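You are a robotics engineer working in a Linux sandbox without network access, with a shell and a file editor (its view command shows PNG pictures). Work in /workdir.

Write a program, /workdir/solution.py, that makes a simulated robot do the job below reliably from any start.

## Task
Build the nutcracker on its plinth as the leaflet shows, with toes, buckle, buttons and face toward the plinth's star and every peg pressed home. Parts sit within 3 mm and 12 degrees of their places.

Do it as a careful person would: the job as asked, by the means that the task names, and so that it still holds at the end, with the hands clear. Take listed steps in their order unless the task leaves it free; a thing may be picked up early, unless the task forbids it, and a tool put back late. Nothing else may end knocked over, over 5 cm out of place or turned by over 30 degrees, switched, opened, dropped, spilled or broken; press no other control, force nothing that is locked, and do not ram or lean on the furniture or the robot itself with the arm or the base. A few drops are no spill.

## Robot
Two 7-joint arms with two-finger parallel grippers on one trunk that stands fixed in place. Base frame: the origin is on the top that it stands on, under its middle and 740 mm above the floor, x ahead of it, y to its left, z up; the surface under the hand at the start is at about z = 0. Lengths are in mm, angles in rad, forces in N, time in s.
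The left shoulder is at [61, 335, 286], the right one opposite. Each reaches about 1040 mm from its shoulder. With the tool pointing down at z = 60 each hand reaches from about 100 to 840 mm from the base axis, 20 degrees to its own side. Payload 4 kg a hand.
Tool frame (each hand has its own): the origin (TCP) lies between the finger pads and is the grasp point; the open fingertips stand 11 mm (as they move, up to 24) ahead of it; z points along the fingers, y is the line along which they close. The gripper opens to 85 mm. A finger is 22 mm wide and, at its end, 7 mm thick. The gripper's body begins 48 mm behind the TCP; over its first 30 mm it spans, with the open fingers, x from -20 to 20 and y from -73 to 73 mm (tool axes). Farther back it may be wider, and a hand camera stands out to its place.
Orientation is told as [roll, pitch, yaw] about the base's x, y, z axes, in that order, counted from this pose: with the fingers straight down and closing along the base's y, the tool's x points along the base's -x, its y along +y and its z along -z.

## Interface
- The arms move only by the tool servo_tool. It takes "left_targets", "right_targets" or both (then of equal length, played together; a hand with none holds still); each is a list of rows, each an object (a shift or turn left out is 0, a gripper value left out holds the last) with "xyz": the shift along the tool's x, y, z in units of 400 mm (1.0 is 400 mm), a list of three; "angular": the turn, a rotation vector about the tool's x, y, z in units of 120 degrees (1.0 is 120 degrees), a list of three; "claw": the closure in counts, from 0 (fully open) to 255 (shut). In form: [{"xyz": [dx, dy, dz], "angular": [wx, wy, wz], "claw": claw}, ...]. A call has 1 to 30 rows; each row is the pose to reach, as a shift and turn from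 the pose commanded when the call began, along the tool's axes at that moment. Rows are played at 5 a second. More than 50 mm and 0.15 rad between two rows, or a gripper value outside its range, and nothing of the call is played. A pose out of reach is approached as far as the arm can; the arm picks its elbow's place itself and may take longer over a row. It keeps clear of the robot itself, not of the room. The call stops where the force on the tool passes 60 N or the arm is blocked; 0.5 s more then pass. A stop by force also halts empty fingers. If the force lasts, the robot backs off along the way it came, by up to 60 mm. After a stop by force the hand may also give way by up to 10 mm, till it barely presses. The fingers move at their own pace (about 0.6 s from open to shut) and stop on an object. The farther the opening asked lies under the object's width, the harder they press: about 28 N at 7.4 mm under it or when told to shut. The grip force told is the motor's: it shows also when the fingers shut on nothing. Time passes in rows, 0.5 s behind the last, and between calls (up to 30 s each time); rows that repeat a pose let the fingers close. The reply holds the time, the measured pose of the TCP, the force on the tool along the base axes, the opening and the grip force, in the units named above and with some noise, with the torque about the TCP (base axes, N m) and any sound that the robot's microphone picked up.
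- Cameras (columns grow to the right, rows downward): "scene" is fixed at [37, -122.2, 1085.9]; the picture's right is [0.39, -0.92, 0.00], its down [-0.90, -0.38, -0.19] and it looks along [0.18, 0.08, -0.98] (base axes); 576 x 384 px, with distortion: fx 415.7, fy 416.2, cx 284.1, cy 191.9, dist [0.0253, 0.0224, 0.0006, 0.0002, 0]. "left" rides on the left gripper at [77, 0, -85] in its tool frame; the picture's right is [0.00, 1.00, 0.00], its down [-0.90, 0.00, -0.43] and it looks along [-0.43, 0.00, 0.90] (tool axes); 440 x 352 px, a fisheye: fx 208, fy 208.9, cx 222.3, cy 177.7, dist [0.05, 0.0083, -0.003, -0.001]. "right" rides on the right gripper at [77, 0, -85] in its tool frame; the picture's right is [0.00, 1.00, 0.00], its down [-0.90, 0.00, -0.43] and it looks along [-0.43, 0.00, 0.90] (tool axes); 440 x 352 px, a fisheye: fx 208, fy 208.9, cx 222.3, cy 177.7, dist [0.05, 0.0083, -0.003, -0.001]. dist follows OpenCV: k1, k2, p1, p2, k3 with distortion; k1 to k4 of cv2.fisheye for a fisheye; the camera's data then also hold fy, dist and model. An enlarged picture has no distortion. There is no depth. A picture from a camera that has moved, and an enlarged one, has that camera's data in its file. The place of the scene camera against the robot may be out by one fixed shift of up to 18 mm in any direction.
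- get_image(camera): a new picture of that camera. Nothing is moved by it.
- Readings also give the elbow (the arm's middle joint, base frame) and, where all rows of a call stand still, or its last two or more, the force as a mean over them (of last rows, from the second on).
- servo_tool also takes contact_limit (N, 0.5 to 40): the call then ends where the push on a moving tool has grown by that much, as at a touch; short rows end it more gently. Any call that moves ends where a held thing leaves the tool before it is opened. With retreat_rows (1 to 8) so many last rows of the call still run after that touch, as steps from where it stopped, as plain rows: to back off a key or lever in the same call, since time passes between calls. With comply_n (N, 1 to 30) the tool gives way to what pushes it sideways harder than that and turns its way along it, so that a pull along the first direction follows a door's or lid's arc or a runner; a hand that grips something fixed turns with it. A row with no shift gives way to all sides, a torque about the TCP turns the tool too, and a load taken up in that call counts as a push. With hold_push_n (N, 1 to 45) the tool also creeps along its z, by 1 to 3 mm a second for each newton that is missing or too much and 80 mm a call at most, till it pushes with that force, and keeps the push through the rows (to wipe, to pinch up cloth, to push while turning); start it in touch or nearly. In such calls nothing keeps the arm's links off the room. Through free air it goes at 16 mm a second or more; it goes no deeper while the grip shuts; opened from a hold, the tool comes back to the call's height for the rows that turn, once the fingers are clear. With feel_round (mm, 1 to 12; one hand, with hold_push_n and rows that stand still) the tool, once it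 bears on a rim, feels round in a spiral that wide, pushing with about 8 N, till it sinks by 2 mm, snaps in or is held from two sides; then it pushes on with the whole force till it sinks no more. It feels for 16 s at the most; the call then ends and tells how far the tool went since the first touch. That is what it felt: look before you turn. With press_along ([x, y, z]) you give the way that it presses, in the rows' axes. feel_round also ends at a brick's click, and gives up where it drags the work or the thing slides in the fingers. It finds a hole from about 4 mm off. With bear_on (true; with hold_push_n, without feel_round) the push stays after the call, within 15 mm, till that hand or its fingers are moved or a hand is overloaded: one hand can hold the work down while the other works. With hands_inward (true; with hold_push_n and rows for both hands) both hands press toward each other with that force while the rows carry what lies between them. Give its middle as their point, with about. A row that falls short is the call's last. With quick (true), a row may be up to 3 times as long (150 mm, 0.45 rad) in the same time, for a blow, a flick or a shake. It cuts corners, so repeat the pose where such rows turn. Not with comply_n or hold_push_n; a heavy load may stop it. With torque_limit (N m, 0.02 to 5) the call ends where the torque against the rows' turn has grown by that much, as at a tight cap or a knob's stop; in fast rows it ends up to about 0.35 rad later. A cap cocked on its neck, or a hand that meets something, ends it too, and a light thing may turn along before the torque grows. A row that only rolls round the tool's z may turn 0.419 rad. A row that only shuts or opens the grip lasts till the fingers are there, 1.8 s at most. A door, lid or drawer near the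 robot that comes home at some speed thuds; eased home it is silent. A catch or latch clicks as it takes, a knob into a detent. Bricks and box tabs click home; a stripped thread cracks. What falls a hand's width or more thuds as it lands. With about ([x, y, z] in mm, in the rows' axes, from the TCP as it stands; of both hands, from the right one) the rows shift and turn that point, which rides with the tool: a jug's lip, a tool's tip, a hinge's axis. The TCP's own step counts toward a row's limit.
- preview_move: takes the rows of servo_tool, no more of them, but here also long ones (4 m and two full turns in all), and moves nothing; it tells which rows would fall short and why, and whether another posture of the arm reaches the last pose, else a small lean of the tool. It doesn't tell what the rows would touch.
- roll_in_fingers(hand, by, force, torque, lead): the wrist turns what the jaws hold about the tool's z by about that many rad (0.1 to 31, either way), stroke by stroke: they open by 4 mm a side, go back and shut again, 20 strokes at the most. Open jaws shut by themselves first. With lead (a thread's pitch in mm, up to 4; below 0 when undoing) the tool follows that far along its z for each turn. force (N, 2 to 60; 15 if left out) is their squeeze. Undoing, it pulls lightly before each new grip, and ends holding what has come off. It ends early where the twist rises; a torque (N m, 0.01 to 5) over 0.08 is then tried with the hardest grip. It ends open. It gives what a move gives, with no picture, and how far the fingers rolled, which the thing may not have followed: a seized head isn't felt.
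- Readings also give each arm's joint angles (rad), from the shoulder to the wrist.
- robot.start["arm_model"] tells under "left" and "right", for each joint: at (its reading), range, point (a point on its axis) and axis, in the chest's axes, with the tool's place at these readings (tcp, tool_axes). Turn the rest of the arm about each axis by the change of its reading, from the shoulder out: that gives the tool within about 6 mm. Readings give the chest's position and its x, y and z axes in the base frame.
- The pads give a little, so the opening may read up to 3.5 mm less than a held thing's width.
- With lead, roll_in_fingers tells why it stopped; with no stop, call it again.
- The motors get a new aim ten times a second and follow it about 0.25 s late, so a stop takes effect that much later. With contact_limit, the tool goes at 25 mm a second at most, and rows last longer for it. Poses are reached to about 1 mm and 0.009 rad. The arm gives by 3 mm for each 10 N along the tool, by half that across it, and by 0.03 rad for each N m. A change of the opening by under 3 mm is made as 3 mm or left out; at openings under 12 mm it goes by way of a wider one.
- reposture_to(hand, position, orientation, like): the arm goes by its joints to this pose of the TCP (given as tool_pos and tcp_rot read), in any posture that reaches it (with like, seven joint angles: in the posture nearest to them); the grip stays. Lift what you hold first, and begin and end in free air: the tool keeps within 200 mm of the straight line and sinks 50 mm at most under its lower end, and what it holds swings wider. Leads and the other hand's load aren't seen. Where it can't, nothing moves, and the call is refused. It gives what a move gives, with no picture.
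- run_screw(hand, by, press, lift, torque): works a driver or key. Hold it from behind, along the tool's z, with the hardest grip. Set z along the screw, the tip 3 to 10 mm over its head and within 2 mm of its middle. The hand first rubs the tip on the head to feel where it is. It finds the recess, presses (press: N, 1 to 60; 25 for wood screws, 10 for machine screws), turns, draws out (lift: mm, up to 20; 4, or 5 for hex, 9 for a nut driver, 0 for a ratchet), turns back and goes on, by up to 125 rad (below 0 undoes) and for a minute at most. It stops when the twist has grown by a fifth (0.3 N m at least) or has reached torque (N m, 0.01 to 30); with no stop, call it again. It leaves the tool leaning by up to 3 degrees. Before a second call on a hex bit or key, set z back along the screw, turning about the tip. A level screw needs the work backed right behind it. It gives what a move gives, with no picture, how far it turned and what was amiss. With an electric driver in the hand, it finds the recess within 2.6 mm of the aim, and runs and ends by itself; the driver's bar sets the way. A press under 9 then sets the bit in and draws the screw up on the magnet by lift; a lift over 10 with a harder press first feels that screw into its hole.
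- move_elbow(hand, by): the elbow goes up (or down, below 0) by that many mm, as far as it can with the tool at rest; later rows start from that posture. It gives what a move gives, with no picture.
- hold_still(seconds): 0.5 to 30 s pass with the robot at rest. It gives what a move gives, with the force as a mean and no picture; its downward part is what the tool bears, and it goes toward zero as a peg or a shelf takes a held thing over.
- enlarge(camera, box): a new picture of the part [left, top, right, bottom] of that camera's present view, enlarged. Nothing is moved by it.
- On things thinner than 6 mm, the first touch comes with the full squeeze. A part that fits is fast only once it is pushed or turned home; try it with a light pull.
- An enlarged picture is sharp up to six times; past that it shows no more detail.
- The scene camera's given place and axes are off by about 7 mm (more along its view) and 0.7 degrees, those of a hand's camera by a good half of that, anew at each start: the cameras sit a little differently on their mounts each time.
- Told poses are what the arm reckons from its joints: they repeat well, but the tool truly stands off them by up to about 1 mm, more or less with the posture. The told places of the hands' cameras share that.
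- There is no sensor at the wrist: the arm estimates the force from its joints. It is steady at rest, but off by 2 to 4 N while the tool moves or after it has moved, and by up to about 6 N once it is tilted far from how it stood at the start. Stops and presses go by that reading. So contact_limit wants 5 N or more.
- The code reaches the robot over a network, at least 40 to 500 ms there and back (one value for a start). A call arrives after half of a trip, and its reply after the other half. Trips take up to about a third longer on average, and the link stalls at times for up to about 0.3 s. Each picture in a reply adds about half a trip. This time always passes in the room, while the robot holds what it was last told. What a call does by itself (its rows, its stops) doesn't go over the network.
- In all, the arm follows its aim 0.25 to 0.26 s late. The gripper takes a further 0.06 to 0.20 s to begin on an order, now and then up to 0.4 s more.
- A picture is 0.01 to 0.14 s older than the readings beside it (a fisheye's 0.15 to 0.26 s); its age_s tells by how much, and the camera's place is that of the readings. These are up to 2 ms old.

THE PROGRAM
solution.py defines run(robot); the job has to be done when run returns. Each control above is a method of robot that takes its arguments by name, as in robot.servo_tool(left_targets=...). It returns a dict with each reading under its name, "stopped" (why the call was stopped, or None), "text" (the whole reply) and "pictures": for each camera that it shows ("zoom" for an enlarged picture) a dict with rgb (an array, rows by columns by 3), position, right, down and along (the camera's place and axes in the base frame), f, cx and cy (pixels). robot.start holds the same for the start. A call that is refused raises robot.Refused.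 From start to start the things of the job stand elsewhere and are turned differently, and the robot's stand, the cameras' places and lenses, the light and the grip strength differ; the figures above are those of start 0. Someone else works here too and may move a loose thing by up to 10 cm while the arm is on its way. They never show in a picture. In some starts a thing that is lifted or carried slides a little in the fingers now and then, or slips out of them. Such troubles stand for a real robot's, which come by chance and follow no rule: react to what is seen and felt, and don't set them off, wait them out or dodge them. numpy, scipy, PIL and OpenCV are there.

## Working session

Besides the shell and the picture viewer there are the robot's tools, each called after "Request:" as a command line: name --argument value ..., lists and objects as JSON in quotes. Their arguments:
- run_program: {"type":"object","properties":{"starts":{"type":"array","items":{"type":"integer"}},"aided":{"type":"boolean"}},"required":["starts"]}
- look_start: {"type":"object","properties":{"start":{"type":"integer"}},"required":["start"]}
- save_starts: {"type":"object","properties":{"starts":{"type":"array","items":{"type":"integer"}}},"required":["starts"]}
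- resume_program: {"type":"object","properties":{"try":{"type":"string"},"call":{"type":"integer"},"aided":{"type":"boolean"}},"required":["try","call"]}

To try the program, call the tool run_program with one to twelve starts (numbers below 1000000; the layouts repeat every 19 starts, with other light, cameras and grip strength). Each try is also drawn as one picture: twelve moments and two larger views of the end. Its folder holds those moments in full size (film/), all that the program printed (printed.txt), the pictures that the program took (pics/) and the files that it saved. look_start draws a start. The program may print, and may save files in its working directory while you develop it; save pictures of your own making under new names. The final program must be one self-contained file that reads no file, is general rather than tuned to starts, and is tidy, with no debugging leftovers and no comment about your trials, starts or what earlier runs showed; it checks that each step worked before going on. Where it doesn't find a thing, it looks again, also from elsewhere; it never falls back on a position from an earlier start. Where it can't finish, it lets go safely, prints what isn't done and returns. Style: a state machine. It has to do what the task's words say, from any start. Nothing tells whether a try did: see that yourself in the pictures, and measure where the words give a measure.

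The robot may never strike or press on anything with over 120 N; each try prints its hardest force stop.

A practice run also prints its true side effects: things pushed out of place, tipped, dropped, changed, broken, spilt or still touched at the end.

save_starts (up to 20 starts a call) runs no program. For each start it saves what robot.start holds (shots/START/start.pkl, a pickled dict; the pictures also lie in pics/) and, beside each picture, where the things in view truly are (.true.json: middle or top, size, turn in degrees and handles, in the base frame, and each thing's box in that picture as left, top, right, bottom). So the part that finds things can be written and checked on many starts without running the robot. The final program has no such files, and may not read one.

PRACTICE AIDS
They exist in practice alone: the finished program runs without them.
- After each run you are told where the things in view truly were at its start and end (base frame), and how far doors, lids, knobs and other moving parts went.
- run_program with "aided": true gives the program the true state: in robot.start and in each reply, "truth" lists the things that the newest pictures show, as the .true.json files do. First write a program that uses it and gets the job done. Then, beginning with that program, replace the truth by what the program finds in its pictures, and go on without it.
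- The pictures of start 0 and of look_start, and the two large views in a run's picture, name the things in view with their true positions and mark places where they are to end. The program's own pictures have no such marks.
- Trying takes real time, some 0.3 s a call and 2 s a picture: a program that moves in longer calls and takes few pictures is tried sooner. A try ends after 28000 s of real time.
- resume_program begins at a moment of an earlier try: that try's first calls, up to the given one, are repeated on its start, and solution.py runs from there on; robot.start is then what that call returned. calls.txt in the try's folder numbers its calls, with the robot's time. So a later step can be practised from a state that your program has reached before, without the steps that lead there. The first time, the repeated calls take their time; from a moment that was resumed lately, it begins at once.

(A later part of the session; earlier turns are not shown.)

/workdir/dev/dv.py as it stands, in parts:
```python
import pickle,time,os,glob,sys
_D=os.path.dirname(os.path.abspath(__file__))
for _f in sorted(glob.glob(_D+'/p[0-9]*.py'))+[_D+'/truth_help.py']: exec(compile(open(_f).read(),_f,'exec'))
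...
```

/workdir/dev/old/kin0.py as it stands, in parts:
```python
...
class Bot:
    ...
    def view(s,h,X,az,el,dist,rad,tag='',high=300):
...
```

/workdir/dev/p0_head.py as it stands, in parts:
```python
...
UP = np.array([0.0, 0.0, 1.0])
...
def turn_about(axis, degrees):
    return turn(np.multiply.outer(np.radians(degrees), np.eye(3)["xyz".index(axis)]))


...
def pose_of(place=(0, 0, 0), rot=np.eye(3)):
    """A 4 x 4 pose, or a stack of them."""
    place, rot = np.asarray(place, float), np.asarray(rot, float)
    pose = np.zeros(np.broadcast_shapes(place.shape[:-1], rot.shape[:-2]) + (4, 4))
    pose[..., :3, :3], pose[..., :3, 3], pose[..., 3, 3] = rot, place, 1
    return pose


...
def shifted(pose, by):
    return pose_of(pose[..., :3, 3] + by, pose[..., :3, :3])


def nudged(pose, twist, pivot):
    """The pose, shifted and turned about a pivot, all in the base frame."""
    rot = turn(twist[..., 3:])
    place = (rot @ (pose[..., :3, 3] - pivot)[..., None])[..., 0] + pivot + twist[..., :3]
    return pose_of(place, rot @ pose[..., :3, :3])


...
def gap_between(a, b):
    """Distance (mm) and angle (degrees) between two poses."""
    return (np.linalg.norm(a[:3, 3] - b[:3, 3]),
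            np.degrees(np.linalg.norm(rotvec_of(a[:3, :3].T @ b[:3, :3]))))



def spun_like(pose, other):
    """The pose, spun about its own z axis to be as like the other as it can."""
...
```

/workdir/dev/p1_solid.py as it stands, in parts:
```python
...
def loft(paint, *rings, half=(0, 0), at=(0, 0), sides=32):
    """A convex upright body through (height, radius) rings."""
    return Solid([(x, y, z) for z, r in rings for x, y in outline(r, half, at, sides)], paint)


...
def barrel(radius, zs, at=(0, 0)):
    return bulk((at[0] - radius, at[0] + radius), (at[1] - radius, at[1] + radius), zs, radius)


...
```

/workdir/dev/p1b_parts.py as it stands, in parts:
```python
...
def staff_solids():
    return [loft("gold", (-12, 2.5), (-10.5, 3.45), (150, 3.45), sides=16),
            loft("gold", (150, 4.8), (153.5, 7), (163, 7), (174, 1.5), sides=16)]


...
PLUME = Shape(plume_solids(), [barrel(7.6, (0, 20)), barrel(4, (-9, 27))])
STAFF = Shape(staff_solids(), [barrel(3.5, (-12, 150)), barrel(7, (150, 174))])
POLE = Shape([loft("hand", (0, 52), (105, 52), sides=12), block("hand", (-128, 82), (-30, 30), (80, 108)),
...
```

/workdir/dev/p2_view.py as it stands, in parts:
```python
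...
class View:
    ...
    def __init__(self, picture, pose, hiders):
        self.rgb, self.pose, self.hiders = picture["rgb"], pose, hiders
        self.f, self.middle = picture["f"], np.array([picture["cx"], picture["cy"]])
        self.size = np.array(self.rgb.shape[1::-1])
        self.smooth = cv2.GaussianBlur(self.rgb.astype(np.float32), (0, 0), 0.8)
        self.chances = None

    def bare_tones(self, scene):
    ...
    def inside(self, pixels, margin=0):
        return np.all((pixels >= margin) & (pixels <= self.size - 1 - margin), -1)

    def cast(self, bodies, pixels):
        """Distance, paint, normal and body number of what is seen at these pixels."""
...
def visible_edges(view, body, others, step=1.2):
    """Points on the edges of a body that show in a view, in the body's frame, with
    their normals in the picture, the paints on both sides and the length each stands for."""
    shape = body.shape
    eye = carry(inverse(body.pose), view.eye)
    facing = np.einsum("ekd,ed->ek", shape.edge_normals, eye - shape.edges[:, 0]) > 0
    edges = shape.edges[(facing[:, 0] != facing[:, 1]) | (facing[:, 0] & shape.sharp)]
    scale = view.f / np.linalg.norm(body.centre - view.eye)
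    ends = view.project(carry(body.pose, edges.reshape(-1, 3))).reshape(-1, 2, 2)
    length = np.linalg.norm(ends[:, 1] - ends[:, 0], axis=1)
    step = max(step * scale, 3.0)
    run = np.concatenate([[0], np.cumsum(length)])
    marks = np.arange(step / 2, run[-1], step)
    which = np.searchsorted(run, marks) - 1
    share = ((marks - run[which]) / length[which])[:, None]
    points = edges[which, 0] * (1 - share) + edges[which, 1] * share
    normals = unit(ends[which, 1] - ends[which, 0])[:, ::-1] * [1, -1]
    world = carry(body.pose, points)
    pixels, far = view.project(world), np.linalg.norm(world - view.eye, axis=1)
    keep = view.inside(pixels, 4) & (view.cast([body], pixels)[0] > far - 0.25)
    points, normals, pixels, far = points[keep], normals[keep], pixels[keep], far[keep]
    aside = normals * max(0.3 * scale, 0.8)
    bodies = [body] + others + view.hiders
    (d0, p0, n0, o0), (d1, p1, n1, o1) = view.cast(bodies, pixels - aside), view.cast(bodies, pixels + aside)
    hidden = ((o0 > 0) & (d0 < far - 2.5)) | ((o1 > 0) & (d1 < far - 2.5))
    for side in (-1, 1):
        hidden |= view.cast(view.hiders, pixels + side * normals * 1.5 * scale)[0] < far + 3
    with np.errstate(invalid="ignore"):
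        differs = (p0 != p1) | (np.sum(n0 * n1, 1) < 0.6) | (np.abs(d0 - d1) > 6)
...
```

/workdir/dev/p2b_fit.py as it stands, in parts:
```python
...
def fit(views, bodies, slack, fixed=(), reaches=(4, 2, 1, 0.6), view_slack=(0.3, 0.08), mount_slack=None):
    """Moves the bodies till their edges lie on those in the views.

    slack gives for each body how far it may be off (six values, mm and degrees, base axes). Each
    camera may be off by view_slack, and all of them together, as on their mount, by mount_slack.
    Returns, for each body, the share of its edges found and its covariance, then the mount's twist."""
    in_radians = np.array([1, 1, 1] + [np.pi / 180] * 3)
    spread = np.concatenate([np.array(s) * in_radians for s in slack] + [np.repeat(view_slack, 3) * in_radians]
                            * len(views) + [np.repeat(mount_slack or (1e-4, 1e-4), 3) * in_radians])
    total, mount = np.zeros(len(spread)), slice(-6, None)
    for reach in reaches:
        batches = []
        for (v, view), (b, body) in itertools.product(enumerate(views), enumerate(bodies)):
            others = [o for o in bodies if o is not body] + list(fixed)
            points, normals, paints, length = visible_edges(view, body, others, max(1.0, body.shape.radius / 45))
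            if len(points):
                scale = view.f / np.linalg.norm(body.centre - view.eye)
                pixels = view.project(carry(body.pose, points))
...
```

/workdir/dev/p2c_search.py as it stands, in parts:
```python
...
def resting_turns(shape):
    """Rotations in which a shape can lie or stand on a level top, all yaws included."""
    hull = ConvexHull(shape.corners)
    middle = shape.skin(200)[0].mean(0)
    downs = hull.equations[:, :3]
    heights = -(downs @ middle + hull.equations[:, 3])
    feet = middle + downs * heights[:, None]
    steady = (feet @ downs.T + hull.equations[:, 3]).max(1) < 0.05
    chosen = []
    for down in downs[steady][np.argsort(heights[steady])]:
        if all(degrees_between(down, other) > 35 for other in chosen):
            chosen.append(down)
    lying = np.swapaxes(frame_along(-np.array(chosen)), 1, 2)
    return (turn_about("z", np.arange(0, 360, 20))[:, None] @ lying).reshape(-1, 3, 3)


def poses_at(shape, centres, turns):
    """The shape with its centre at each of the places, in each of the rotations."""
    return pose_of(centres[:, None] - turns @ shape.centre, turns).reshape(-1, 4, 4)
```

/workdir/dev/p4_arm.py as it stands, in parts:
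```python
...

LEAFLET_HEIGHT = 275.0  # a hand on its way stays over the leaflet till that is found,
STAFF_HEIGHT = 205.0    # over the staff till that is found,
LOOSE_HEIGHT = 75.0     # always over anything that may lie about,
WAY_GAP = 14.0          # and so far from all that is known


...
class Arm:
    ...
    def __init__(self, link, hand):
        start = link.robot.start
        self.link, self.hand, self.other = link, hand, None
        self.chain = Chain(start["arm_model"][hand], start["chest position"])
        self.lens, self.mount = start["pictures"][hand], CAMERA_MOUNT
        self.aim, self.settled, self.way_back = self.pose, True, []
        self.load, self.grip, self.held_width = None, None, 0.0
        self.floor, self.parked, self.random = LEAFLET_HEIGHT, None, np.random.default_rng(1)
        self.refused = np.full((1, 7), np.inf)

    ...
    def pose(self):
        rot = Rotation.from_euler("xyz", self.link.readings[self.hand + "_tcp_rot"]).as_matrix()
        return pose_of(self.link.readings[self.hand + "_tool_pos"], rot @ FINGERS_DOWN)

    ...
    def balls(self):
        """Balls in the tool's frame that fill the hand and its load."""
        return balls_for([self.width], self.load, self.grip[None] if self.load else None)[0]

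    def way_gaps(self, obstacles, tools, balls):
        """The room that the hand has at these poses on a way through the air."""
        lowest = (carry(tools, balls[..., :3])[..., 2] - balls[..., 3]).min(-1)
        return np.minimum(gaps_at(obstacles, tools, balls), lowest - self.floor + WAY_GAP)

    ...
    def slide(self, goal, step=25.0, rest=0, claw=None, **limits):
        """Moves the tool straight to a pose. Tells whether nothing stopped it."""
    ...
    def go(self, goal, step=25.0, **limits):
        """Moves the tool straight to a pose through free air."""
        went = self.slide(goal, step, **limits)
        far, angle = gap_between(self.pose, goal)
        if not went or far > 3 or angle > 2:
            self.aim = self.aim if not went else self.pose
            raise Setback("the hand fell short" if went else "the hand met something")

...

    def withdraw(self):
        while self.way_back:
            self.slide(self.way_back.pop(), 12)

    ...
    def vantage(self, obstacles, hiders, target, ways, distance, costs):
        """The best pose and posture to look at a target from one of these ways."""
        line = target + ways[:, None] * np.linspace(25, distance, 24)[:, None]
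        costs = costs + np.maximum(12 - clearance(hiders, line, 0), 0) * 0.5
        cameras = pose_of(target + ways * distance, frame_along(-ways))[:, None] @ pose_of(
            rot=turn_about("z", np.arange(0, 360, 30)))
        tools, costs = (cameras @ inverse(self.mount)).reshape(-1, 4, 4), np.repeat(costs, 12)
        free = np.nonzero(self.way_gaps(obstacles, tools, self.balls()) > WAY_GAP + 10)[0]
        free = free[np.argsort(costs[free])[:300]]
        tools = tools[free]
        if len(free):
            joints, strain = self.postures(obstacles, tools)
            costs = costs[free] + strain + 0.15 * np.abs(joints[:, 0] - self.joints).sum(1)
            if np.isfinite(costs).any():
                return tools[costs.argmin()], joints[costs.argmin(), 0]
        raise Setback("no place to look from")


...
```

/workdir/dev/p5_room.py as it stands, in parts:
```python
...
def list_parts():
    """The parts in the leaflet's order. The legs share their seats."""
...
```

View /workdir/v/a.png

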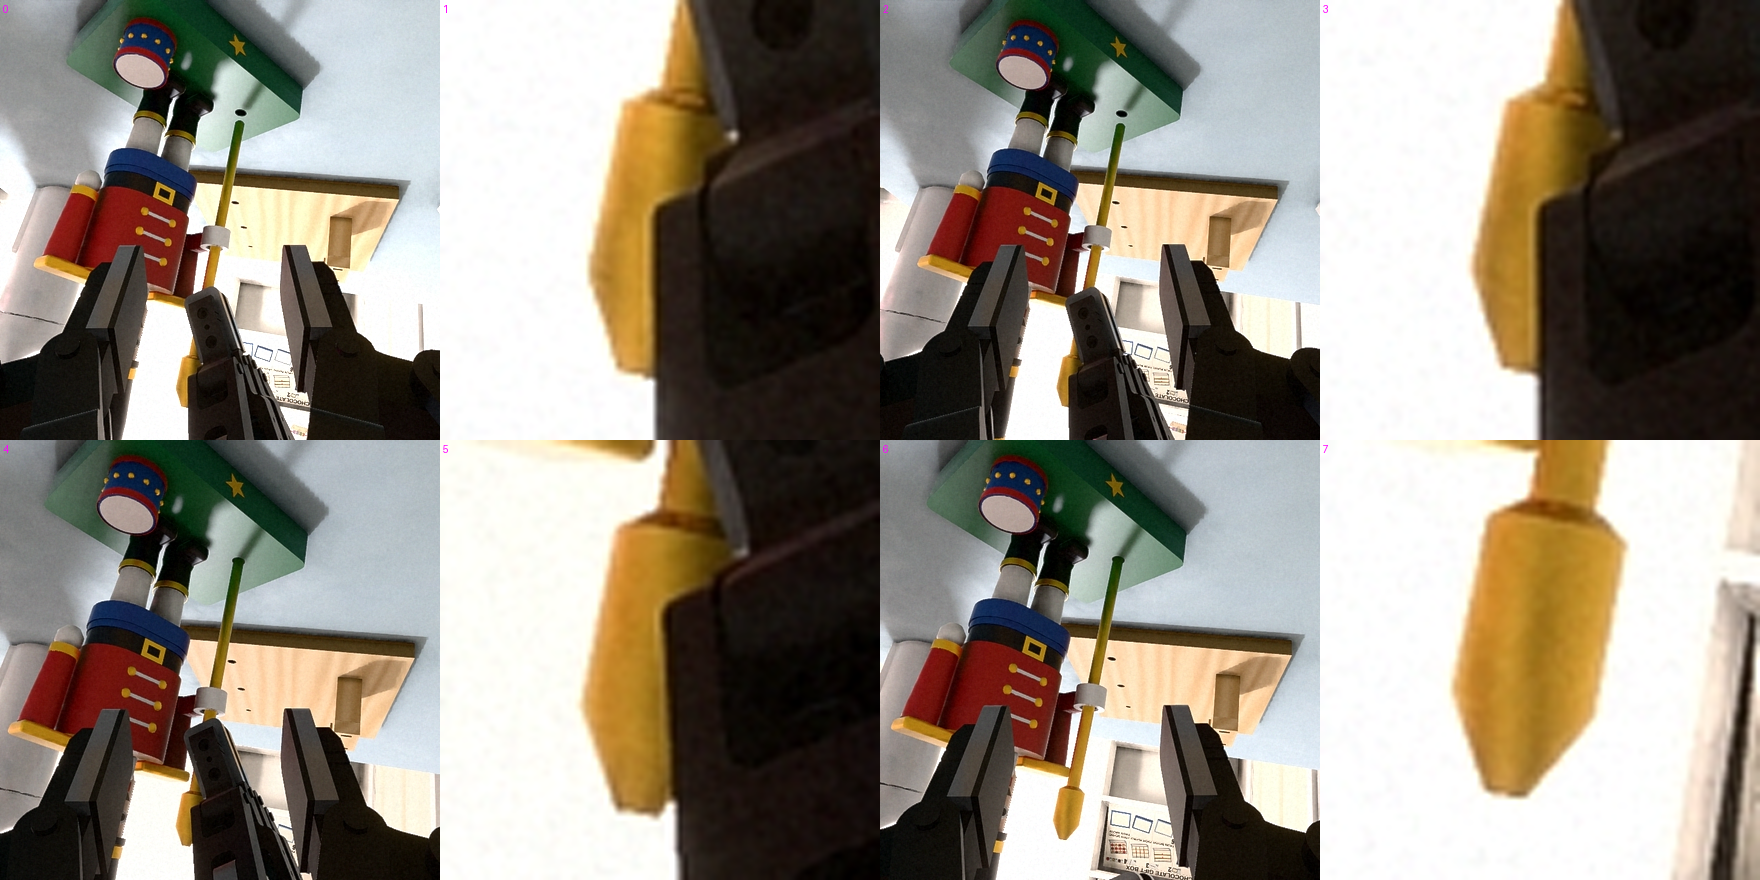

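```bash
cd /workdir/dev; mkdir -p bak && cp p*.py hooks.py bak/ && cat > ed.py <<'E'
def sub(f,a,b,n=1):
    s=open(f).read()
    assert s.count(a)>=1,(f,'missing',a[:70])
    assert n==0 or s.count(a)==n,(f,s.count(a),a[:70])
    open(f,'w').write(s.replace(a,b))
def between(f,a,b,new):
    """replace from the start of a up to (not including) b"""
    s=open(f).read(); assert s.count(a)==1,(f,s.count(a),a); i=s.index(a); j=s.index(b,i+1) if b else len(s)
    open(f,'w').write(s[:i]+new+s[j:])
E
python3 - <<'E'
from ed import *
sub('p0_head.py','''b[:3, :3]))))



''','''b[:3, :3]))))


''')
sub('p1b_parts.py','''    return [loft("gold", (-12, 2.5), (-10.5, 3.45), (150, 3.45), sides=16),
            loft("gold", (150, 4.8), (153.5, 7), (163, 7), (174, 1.5), sides=16)]''','''    return [loft("gold", (-12, 2.6), (-11, 3.5), (148, 3.5), sides=16),
            loft("gold", (148, 4), (150, 7), (166, 7), (174, 2), sides=16)]''')
sub('p1b_parts.py','[barrel(3.5, (-12, 150)), barrel(7, (150, 174))]','[barrel(3.5, (-12, 148)), barrel(7, (148, 174))]')
sub('p2_view.py','''    length = np.linalg.norm(ends[:, 1] - ends[:, 0], axis=1)
''','''    length = np.minimum(np.linalg.norm(ends[:, 1] - ends[:, 0], axis=1), 1500)
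''')
sub('p2_view.py','''    keep = view.inside(pixels, 4) & (view.cast([body], pixels)[0] > far - 0.25)
''','''    keep = np.nonzero(view.inside(pixels, 4) & ((world - view.eye) @ view.pose[:3, 2] > 20))[0]
    keep = keep[view.cast([body], pixels[keep])[0] > far[keep] - 0.25]
''')
sub('p2_view.py','''        self.chances = None
''','''        self.chances, self.doubt = None, 1.0
''')
sub('p2b_fit.py','''    spread = np.concatenate([np.array(s) * in_radians for s in slack] + [np.repeat(view_slack, 3) * in_radians]
                            * len(views) + [np.repeat(mount_slack or (1e-4, 1e-4), 3) * in_radians])
''','''    cameras = [np.repeat(view_slack, 3) * view.doubt for view in views] + [np.repeat(mount_slack or (1e-4, 1e-4), 3)]
    spread = (np.array([*slack, *cameras]) * in_radians).ravel()
''')
sub('p2b_fit.py','''    camera may be off by view_slack, and all of them together, as on their mount, by mount_slack.''',
'''    camera may be off by view_slack times its doubt, and all together, as on their mount, by mount_slack.''')
sub('p2c_search.py','''    steady = (feet @ downs.T + hull.equations[:, 3]).max(1) < 0.05
''','''    spans = np.linalg.norm(np.ptp(shape.corners[hull.simplices], axis=1), axis=1)
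    steady = ((feet @ downs.T + hull.equations[:, 3]).max(1) < 0.05) & (spans > 0.45 * heights)
''')
sub('p2c_search.py','''def poses_at(''','''def resting_heights(shape):
    """How high a shape's centre is in each of those rotations."""
    return -((shape.corners - shape.centre) @ resting_turns(shape)[:, 2].T).min(0)


def poses_at(''')
# arm
sub('p4_arm.py','''LEAFLET_HEIGHT = 275.0  # a hand on its way stays over the leaflet till that is found,
STAFF_HEIGHT = 205.0    # over the staff till that is found,
LOOSE_HEIGHT = 75.0     # always over anything that may lie about,
WAY_GAP = 14.0          # and so far from all that is known
''','''TALL_HEIGHT = 275.0     # a hand on its way stays over the leaflet and the figure till those are found,
LOOSE_HEIGHT = 88.0     # always over any part that may lie or stand about,
WAY_GAP = 14.0          # and so far from all that is known
GIVE, TWIST_GIVE = 0.15, 3e-5       # the arm's give: mm for each N (twice that along the tool), rad for each N mm
OVER_FINGERS = pose_of(rot=turn_about("x", -13))    # a camera turned so sees its target clear of the fingers
''')
sub('p4_arm.py','= LEAFLET_HEIGHT, None,','= TALL_HEIGHT, None,')
sub('p4_arm.py','''            rot=turn_about("z", np.arange(0, 360, 30)))
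''','''            rot=turn_about("z", np.arange(0, 360, 30))) @ OVER_FINGERS
''')
sub('p4_arm.py','''    def withdraw(self):''','''    def rise(self):
        """Lifts the hand to the height of its ways."""
        lack = WAY_GAP - self.way_gaps([], self.aim[None], self.balls())[0]
        if lack > 2:
            self.go(shifted(self.aim, UP * (lack + 4)), 12)

    def push(self, home, point, most):
        """Pushes down toward a pose of the tool, harder by steps, allowing for the arm's give under a force
        that acts at a point. Ends at a snap, at the most force, or past that pose."""
        give = np.r_[GIVE * (UP + home[2, 2] * home[:3, 2]), TWIST_GIVE * np.cross(point - home[:3, 3], UP)]
        snaps, level = self.link.snaps, self.pose[2, 3]
        for _ in range(30):
            force = max(self.pose[2, 3] - level, 0) / give[2]
            if self.link.snaps > snaps or force > most or self.pose[2, 3] < home[2, 3] - 2.5:
                return
            level -= 1.2
            twist = -give * (force + 2)
            twist[2] = level - home[2, 3]
            if not self.slide(nudged(home, twist, home[:3, 3])):
                return

    def withdraw(self):''')
E
python3 - <<'E'
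exec(open('/workdir/dev/dv.py').read().replace("os.path.abspath(__file__)","'/workdir/dev/x'"))
for p in list_parts()[1:]:
    T=resting_turns(p.shape); n=len(T)//18
    print(p.name,[(np.round(-T[k][2],2).tolist(),round(resting_heights(p.shape)[k],1)) for k in range(n)])
E
```

```text
second leg [([-0.98, -0.18, -0.0], np.float64(10.2)), ([0.98, -0.18, -0.0], np.float64(10.2)), ([-0.83, 0.56, -0.03], np.float64(14.2)), ([0.83, 0.56, -0.03], np.float64(14.2)), ([-0.2, 0.98, -0.03], np.float64(16.5)), ([-0.0, -0.98, 0.2], np.float64(11.5)), ([-0.0, -0.52, -0.85], np.float64(33.8))]
drum [([-0.0, -0.0, 1.0], np.float64(18.1)), ([-0.0, -1.0, -0.0], np.float64(15.2)), ([0.71, -0.71, -0.0], np.float64(15.2)), ([-0.71, -0.71, -0.0], np.float64(15.2)), ([1.0, -0.0, -0.0], np.float64(15.2)), ([-1.0, -0.0, -0.0], np.float64(15.2)), ([0.71, 0.71, -0.0], np.float64(15.2)), ([-0.71, 0.71, -0.0], np.float64(15.2)), ([-0.0, 1.0, -0.0], np.float64(15.2)), ([-0.0, -0.64, -0.77], np.float64(15.9)), ([0.53, -0.35, -0.77], np.float64(15.9)), ([-0.53, -0.35, -0.77], np.float64(15.9)), ([0.59, 0.24, -0.77], np.float64(15.9)), ([-0.59, 0.24, -0.77], np.float64(15.9)), ([-0.0, 0.64, -0.77], np.float64(15.9))]
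waist [([-0.0, -0.0, -1.0], np.float64(13.0)), ([-0.0, -0.0, 1.0], np.float64(13.0)), ([-0.0, -1.0, 0.07], np.float64(20.8)), ([-0.0, 0.99, 0.13], np.float64(20.6)), ([-0.97, -0.19, 0.13], np.float64(30.3)), ([0.97, -0.19, 0.13], np.float64(30.3))]
coat [([-0.0, 1.0, -0.0], np.float64(20.8)), ([-0.0, -1.0, -0.0], np.float64(20.8)), ([-0.0, -0.0, 1.0], np.float64(29.0)), ([-0.0, 0.51, -0.86], np.float64(26.9)), ([-0.0, -0.51, -0.86], np.float64(26.2)), ([0.98, -0.2, -0.0], np.float64(30.6)), ([-0.98, -0.2, -0.0], np.float64(30.6)), ([0.47, -0.0, -0.88], np.float64(31.3)), ([-0.47, -0.0, -0.88], np.float64(31.3))]
straight arm [([-0.0, -1.0, -0.04], np.float64(8.0)), ([-0.0, 1.0, -0.04], np.float64(8.0)), ([1.0, -0.0, -0.04], np.float64(16.0)), ([-0.94, -0.0, -0.33], np.float64(7.5)), ([-0.0, -0.0, 1.0], np.float64(30.0))]
bent arm [([-1.0, 0.08, -0.06], np.float64(17.3)), ([0.91, 0.08, -0.4], np.float64(9.7)), ([-0.0, 1.0, -0.05], np.float64(21.5)), ([-0.0, -0.8, 0.6], np.float64(10.4)), ([-0.58, 0.8, -0.11], np.float64(25.0)), ([0.56, 0.77, -0.31], np.float64(19.8)), ([0.57, -0.78, 0.26], np.float64(11.4)), ([0.03, 0.04, -1.0], np.float64(24.1)), ([-0.0, -0.0, 1.0], np.float64(24.5))]
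head [([0.87, -0.49, -0.0], np.float64(16.8)), ([-0.87, -0.49, -0.0], np.float64(16.8)), ([0.98, 0.18, -0.0], np.float64(18.1)), ([-0.98, 0.18, -0.0], np.float64(18.1)), ([0.6, 0.8, -0.0], np.float64(18.9)), ([-0.6, 0.8, -0.0], np.float64(18.9)), ([0.34, -0.94, 0.02], np.float64(18.2)), ([-0.34, -0.94, 0.02], np.float64(18.2)), ([0.8, -0.24, -0.55], np.float64(16.4)), ([-0.8, -0.24, -0.55], np.float64(16.4)), ([0.71, 0.44, -0.55], np.float64(17.2)), ([-0.71, 0.44, -0.55], np.float64(17.2)), ([0.23, 0.8, -0.55], np.float64(17.7)), ([-0.0, -0.0, 1.0], np.float64(25.0)), ([-0.0, -0.63, -0.78], np.float64(20.5))]
hat [([0.83, -0.56, -0.02], np.float64(19.7)), ([0.98, 0.2, -0.02], np.float64(19.7)), ([0.2, -0.98, -0.02], np.float64(19.7)), ([0.56, 0.83, -0.02], np.float64(19.7)), ([-0.56, -0.83, -0.02], np.float64(19.7)), ([-0.2, 0.98, -0.02], np.float64(19.7)), ([-0.98, -0.2, -0.02], np.float64(19.7)), ([-0.83, 0.56, -0.02], np.float64(19.7)), ([0.0, -0.0, 1.0], np.float64(26.0)), ([0.44, -0.29, -0.85], np.float64(23.8)), ([-0.2, -0.48, -0.85], np.float64(23.8)), ([0.37, 0.37, -0.85], np.float64(23.8)), ([-0.29, 0.44, -0.85], np.float64(23.8))]
plume [([-0.31, -0.95, 0.05], np.float64(7.5)), ([-0.81, -0.59, 0.05], np.float64(7.5)), ([0.31, -0.95, 0.05], np.float64(7.5)), ([-1.0, -0.0, 0.05], np.float64(7.5)), ([0.81, -0.59, 0.05], np.float64(7.5)), ([-0.81, 0.59, 0.05], np.float64(7.5)), ([1.0, -0.0, 0.05], np.float64(7.5)), ([-0.31, 0.95, 0.05], np.float64(7.5)), ([0.81, 0.59, 0.05], np.float64(7.5)), ([0.31, 0.95, 0.05], np.float64(7.5))]
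staff [([0.71, 0.71, -0.02], np.float64(5.5)), ([-0.0, 1.0, -0.02], np.float64(5.5)), ([1.0, -0.0, -0.02], np.float64(5.5)), ([-0.71, 0.71, -0.02], np.float64(5.5)), ([0.71, -0.71, -0.02], np.float64(5.5)), ([-1.0, -0.0, -0.02], np.float64(5.5)), ([-0.0, -1.0, -0.02], np.float64(5.5)), ([-0.71, -0.71, -0.02], np.float64(5.5))]
```

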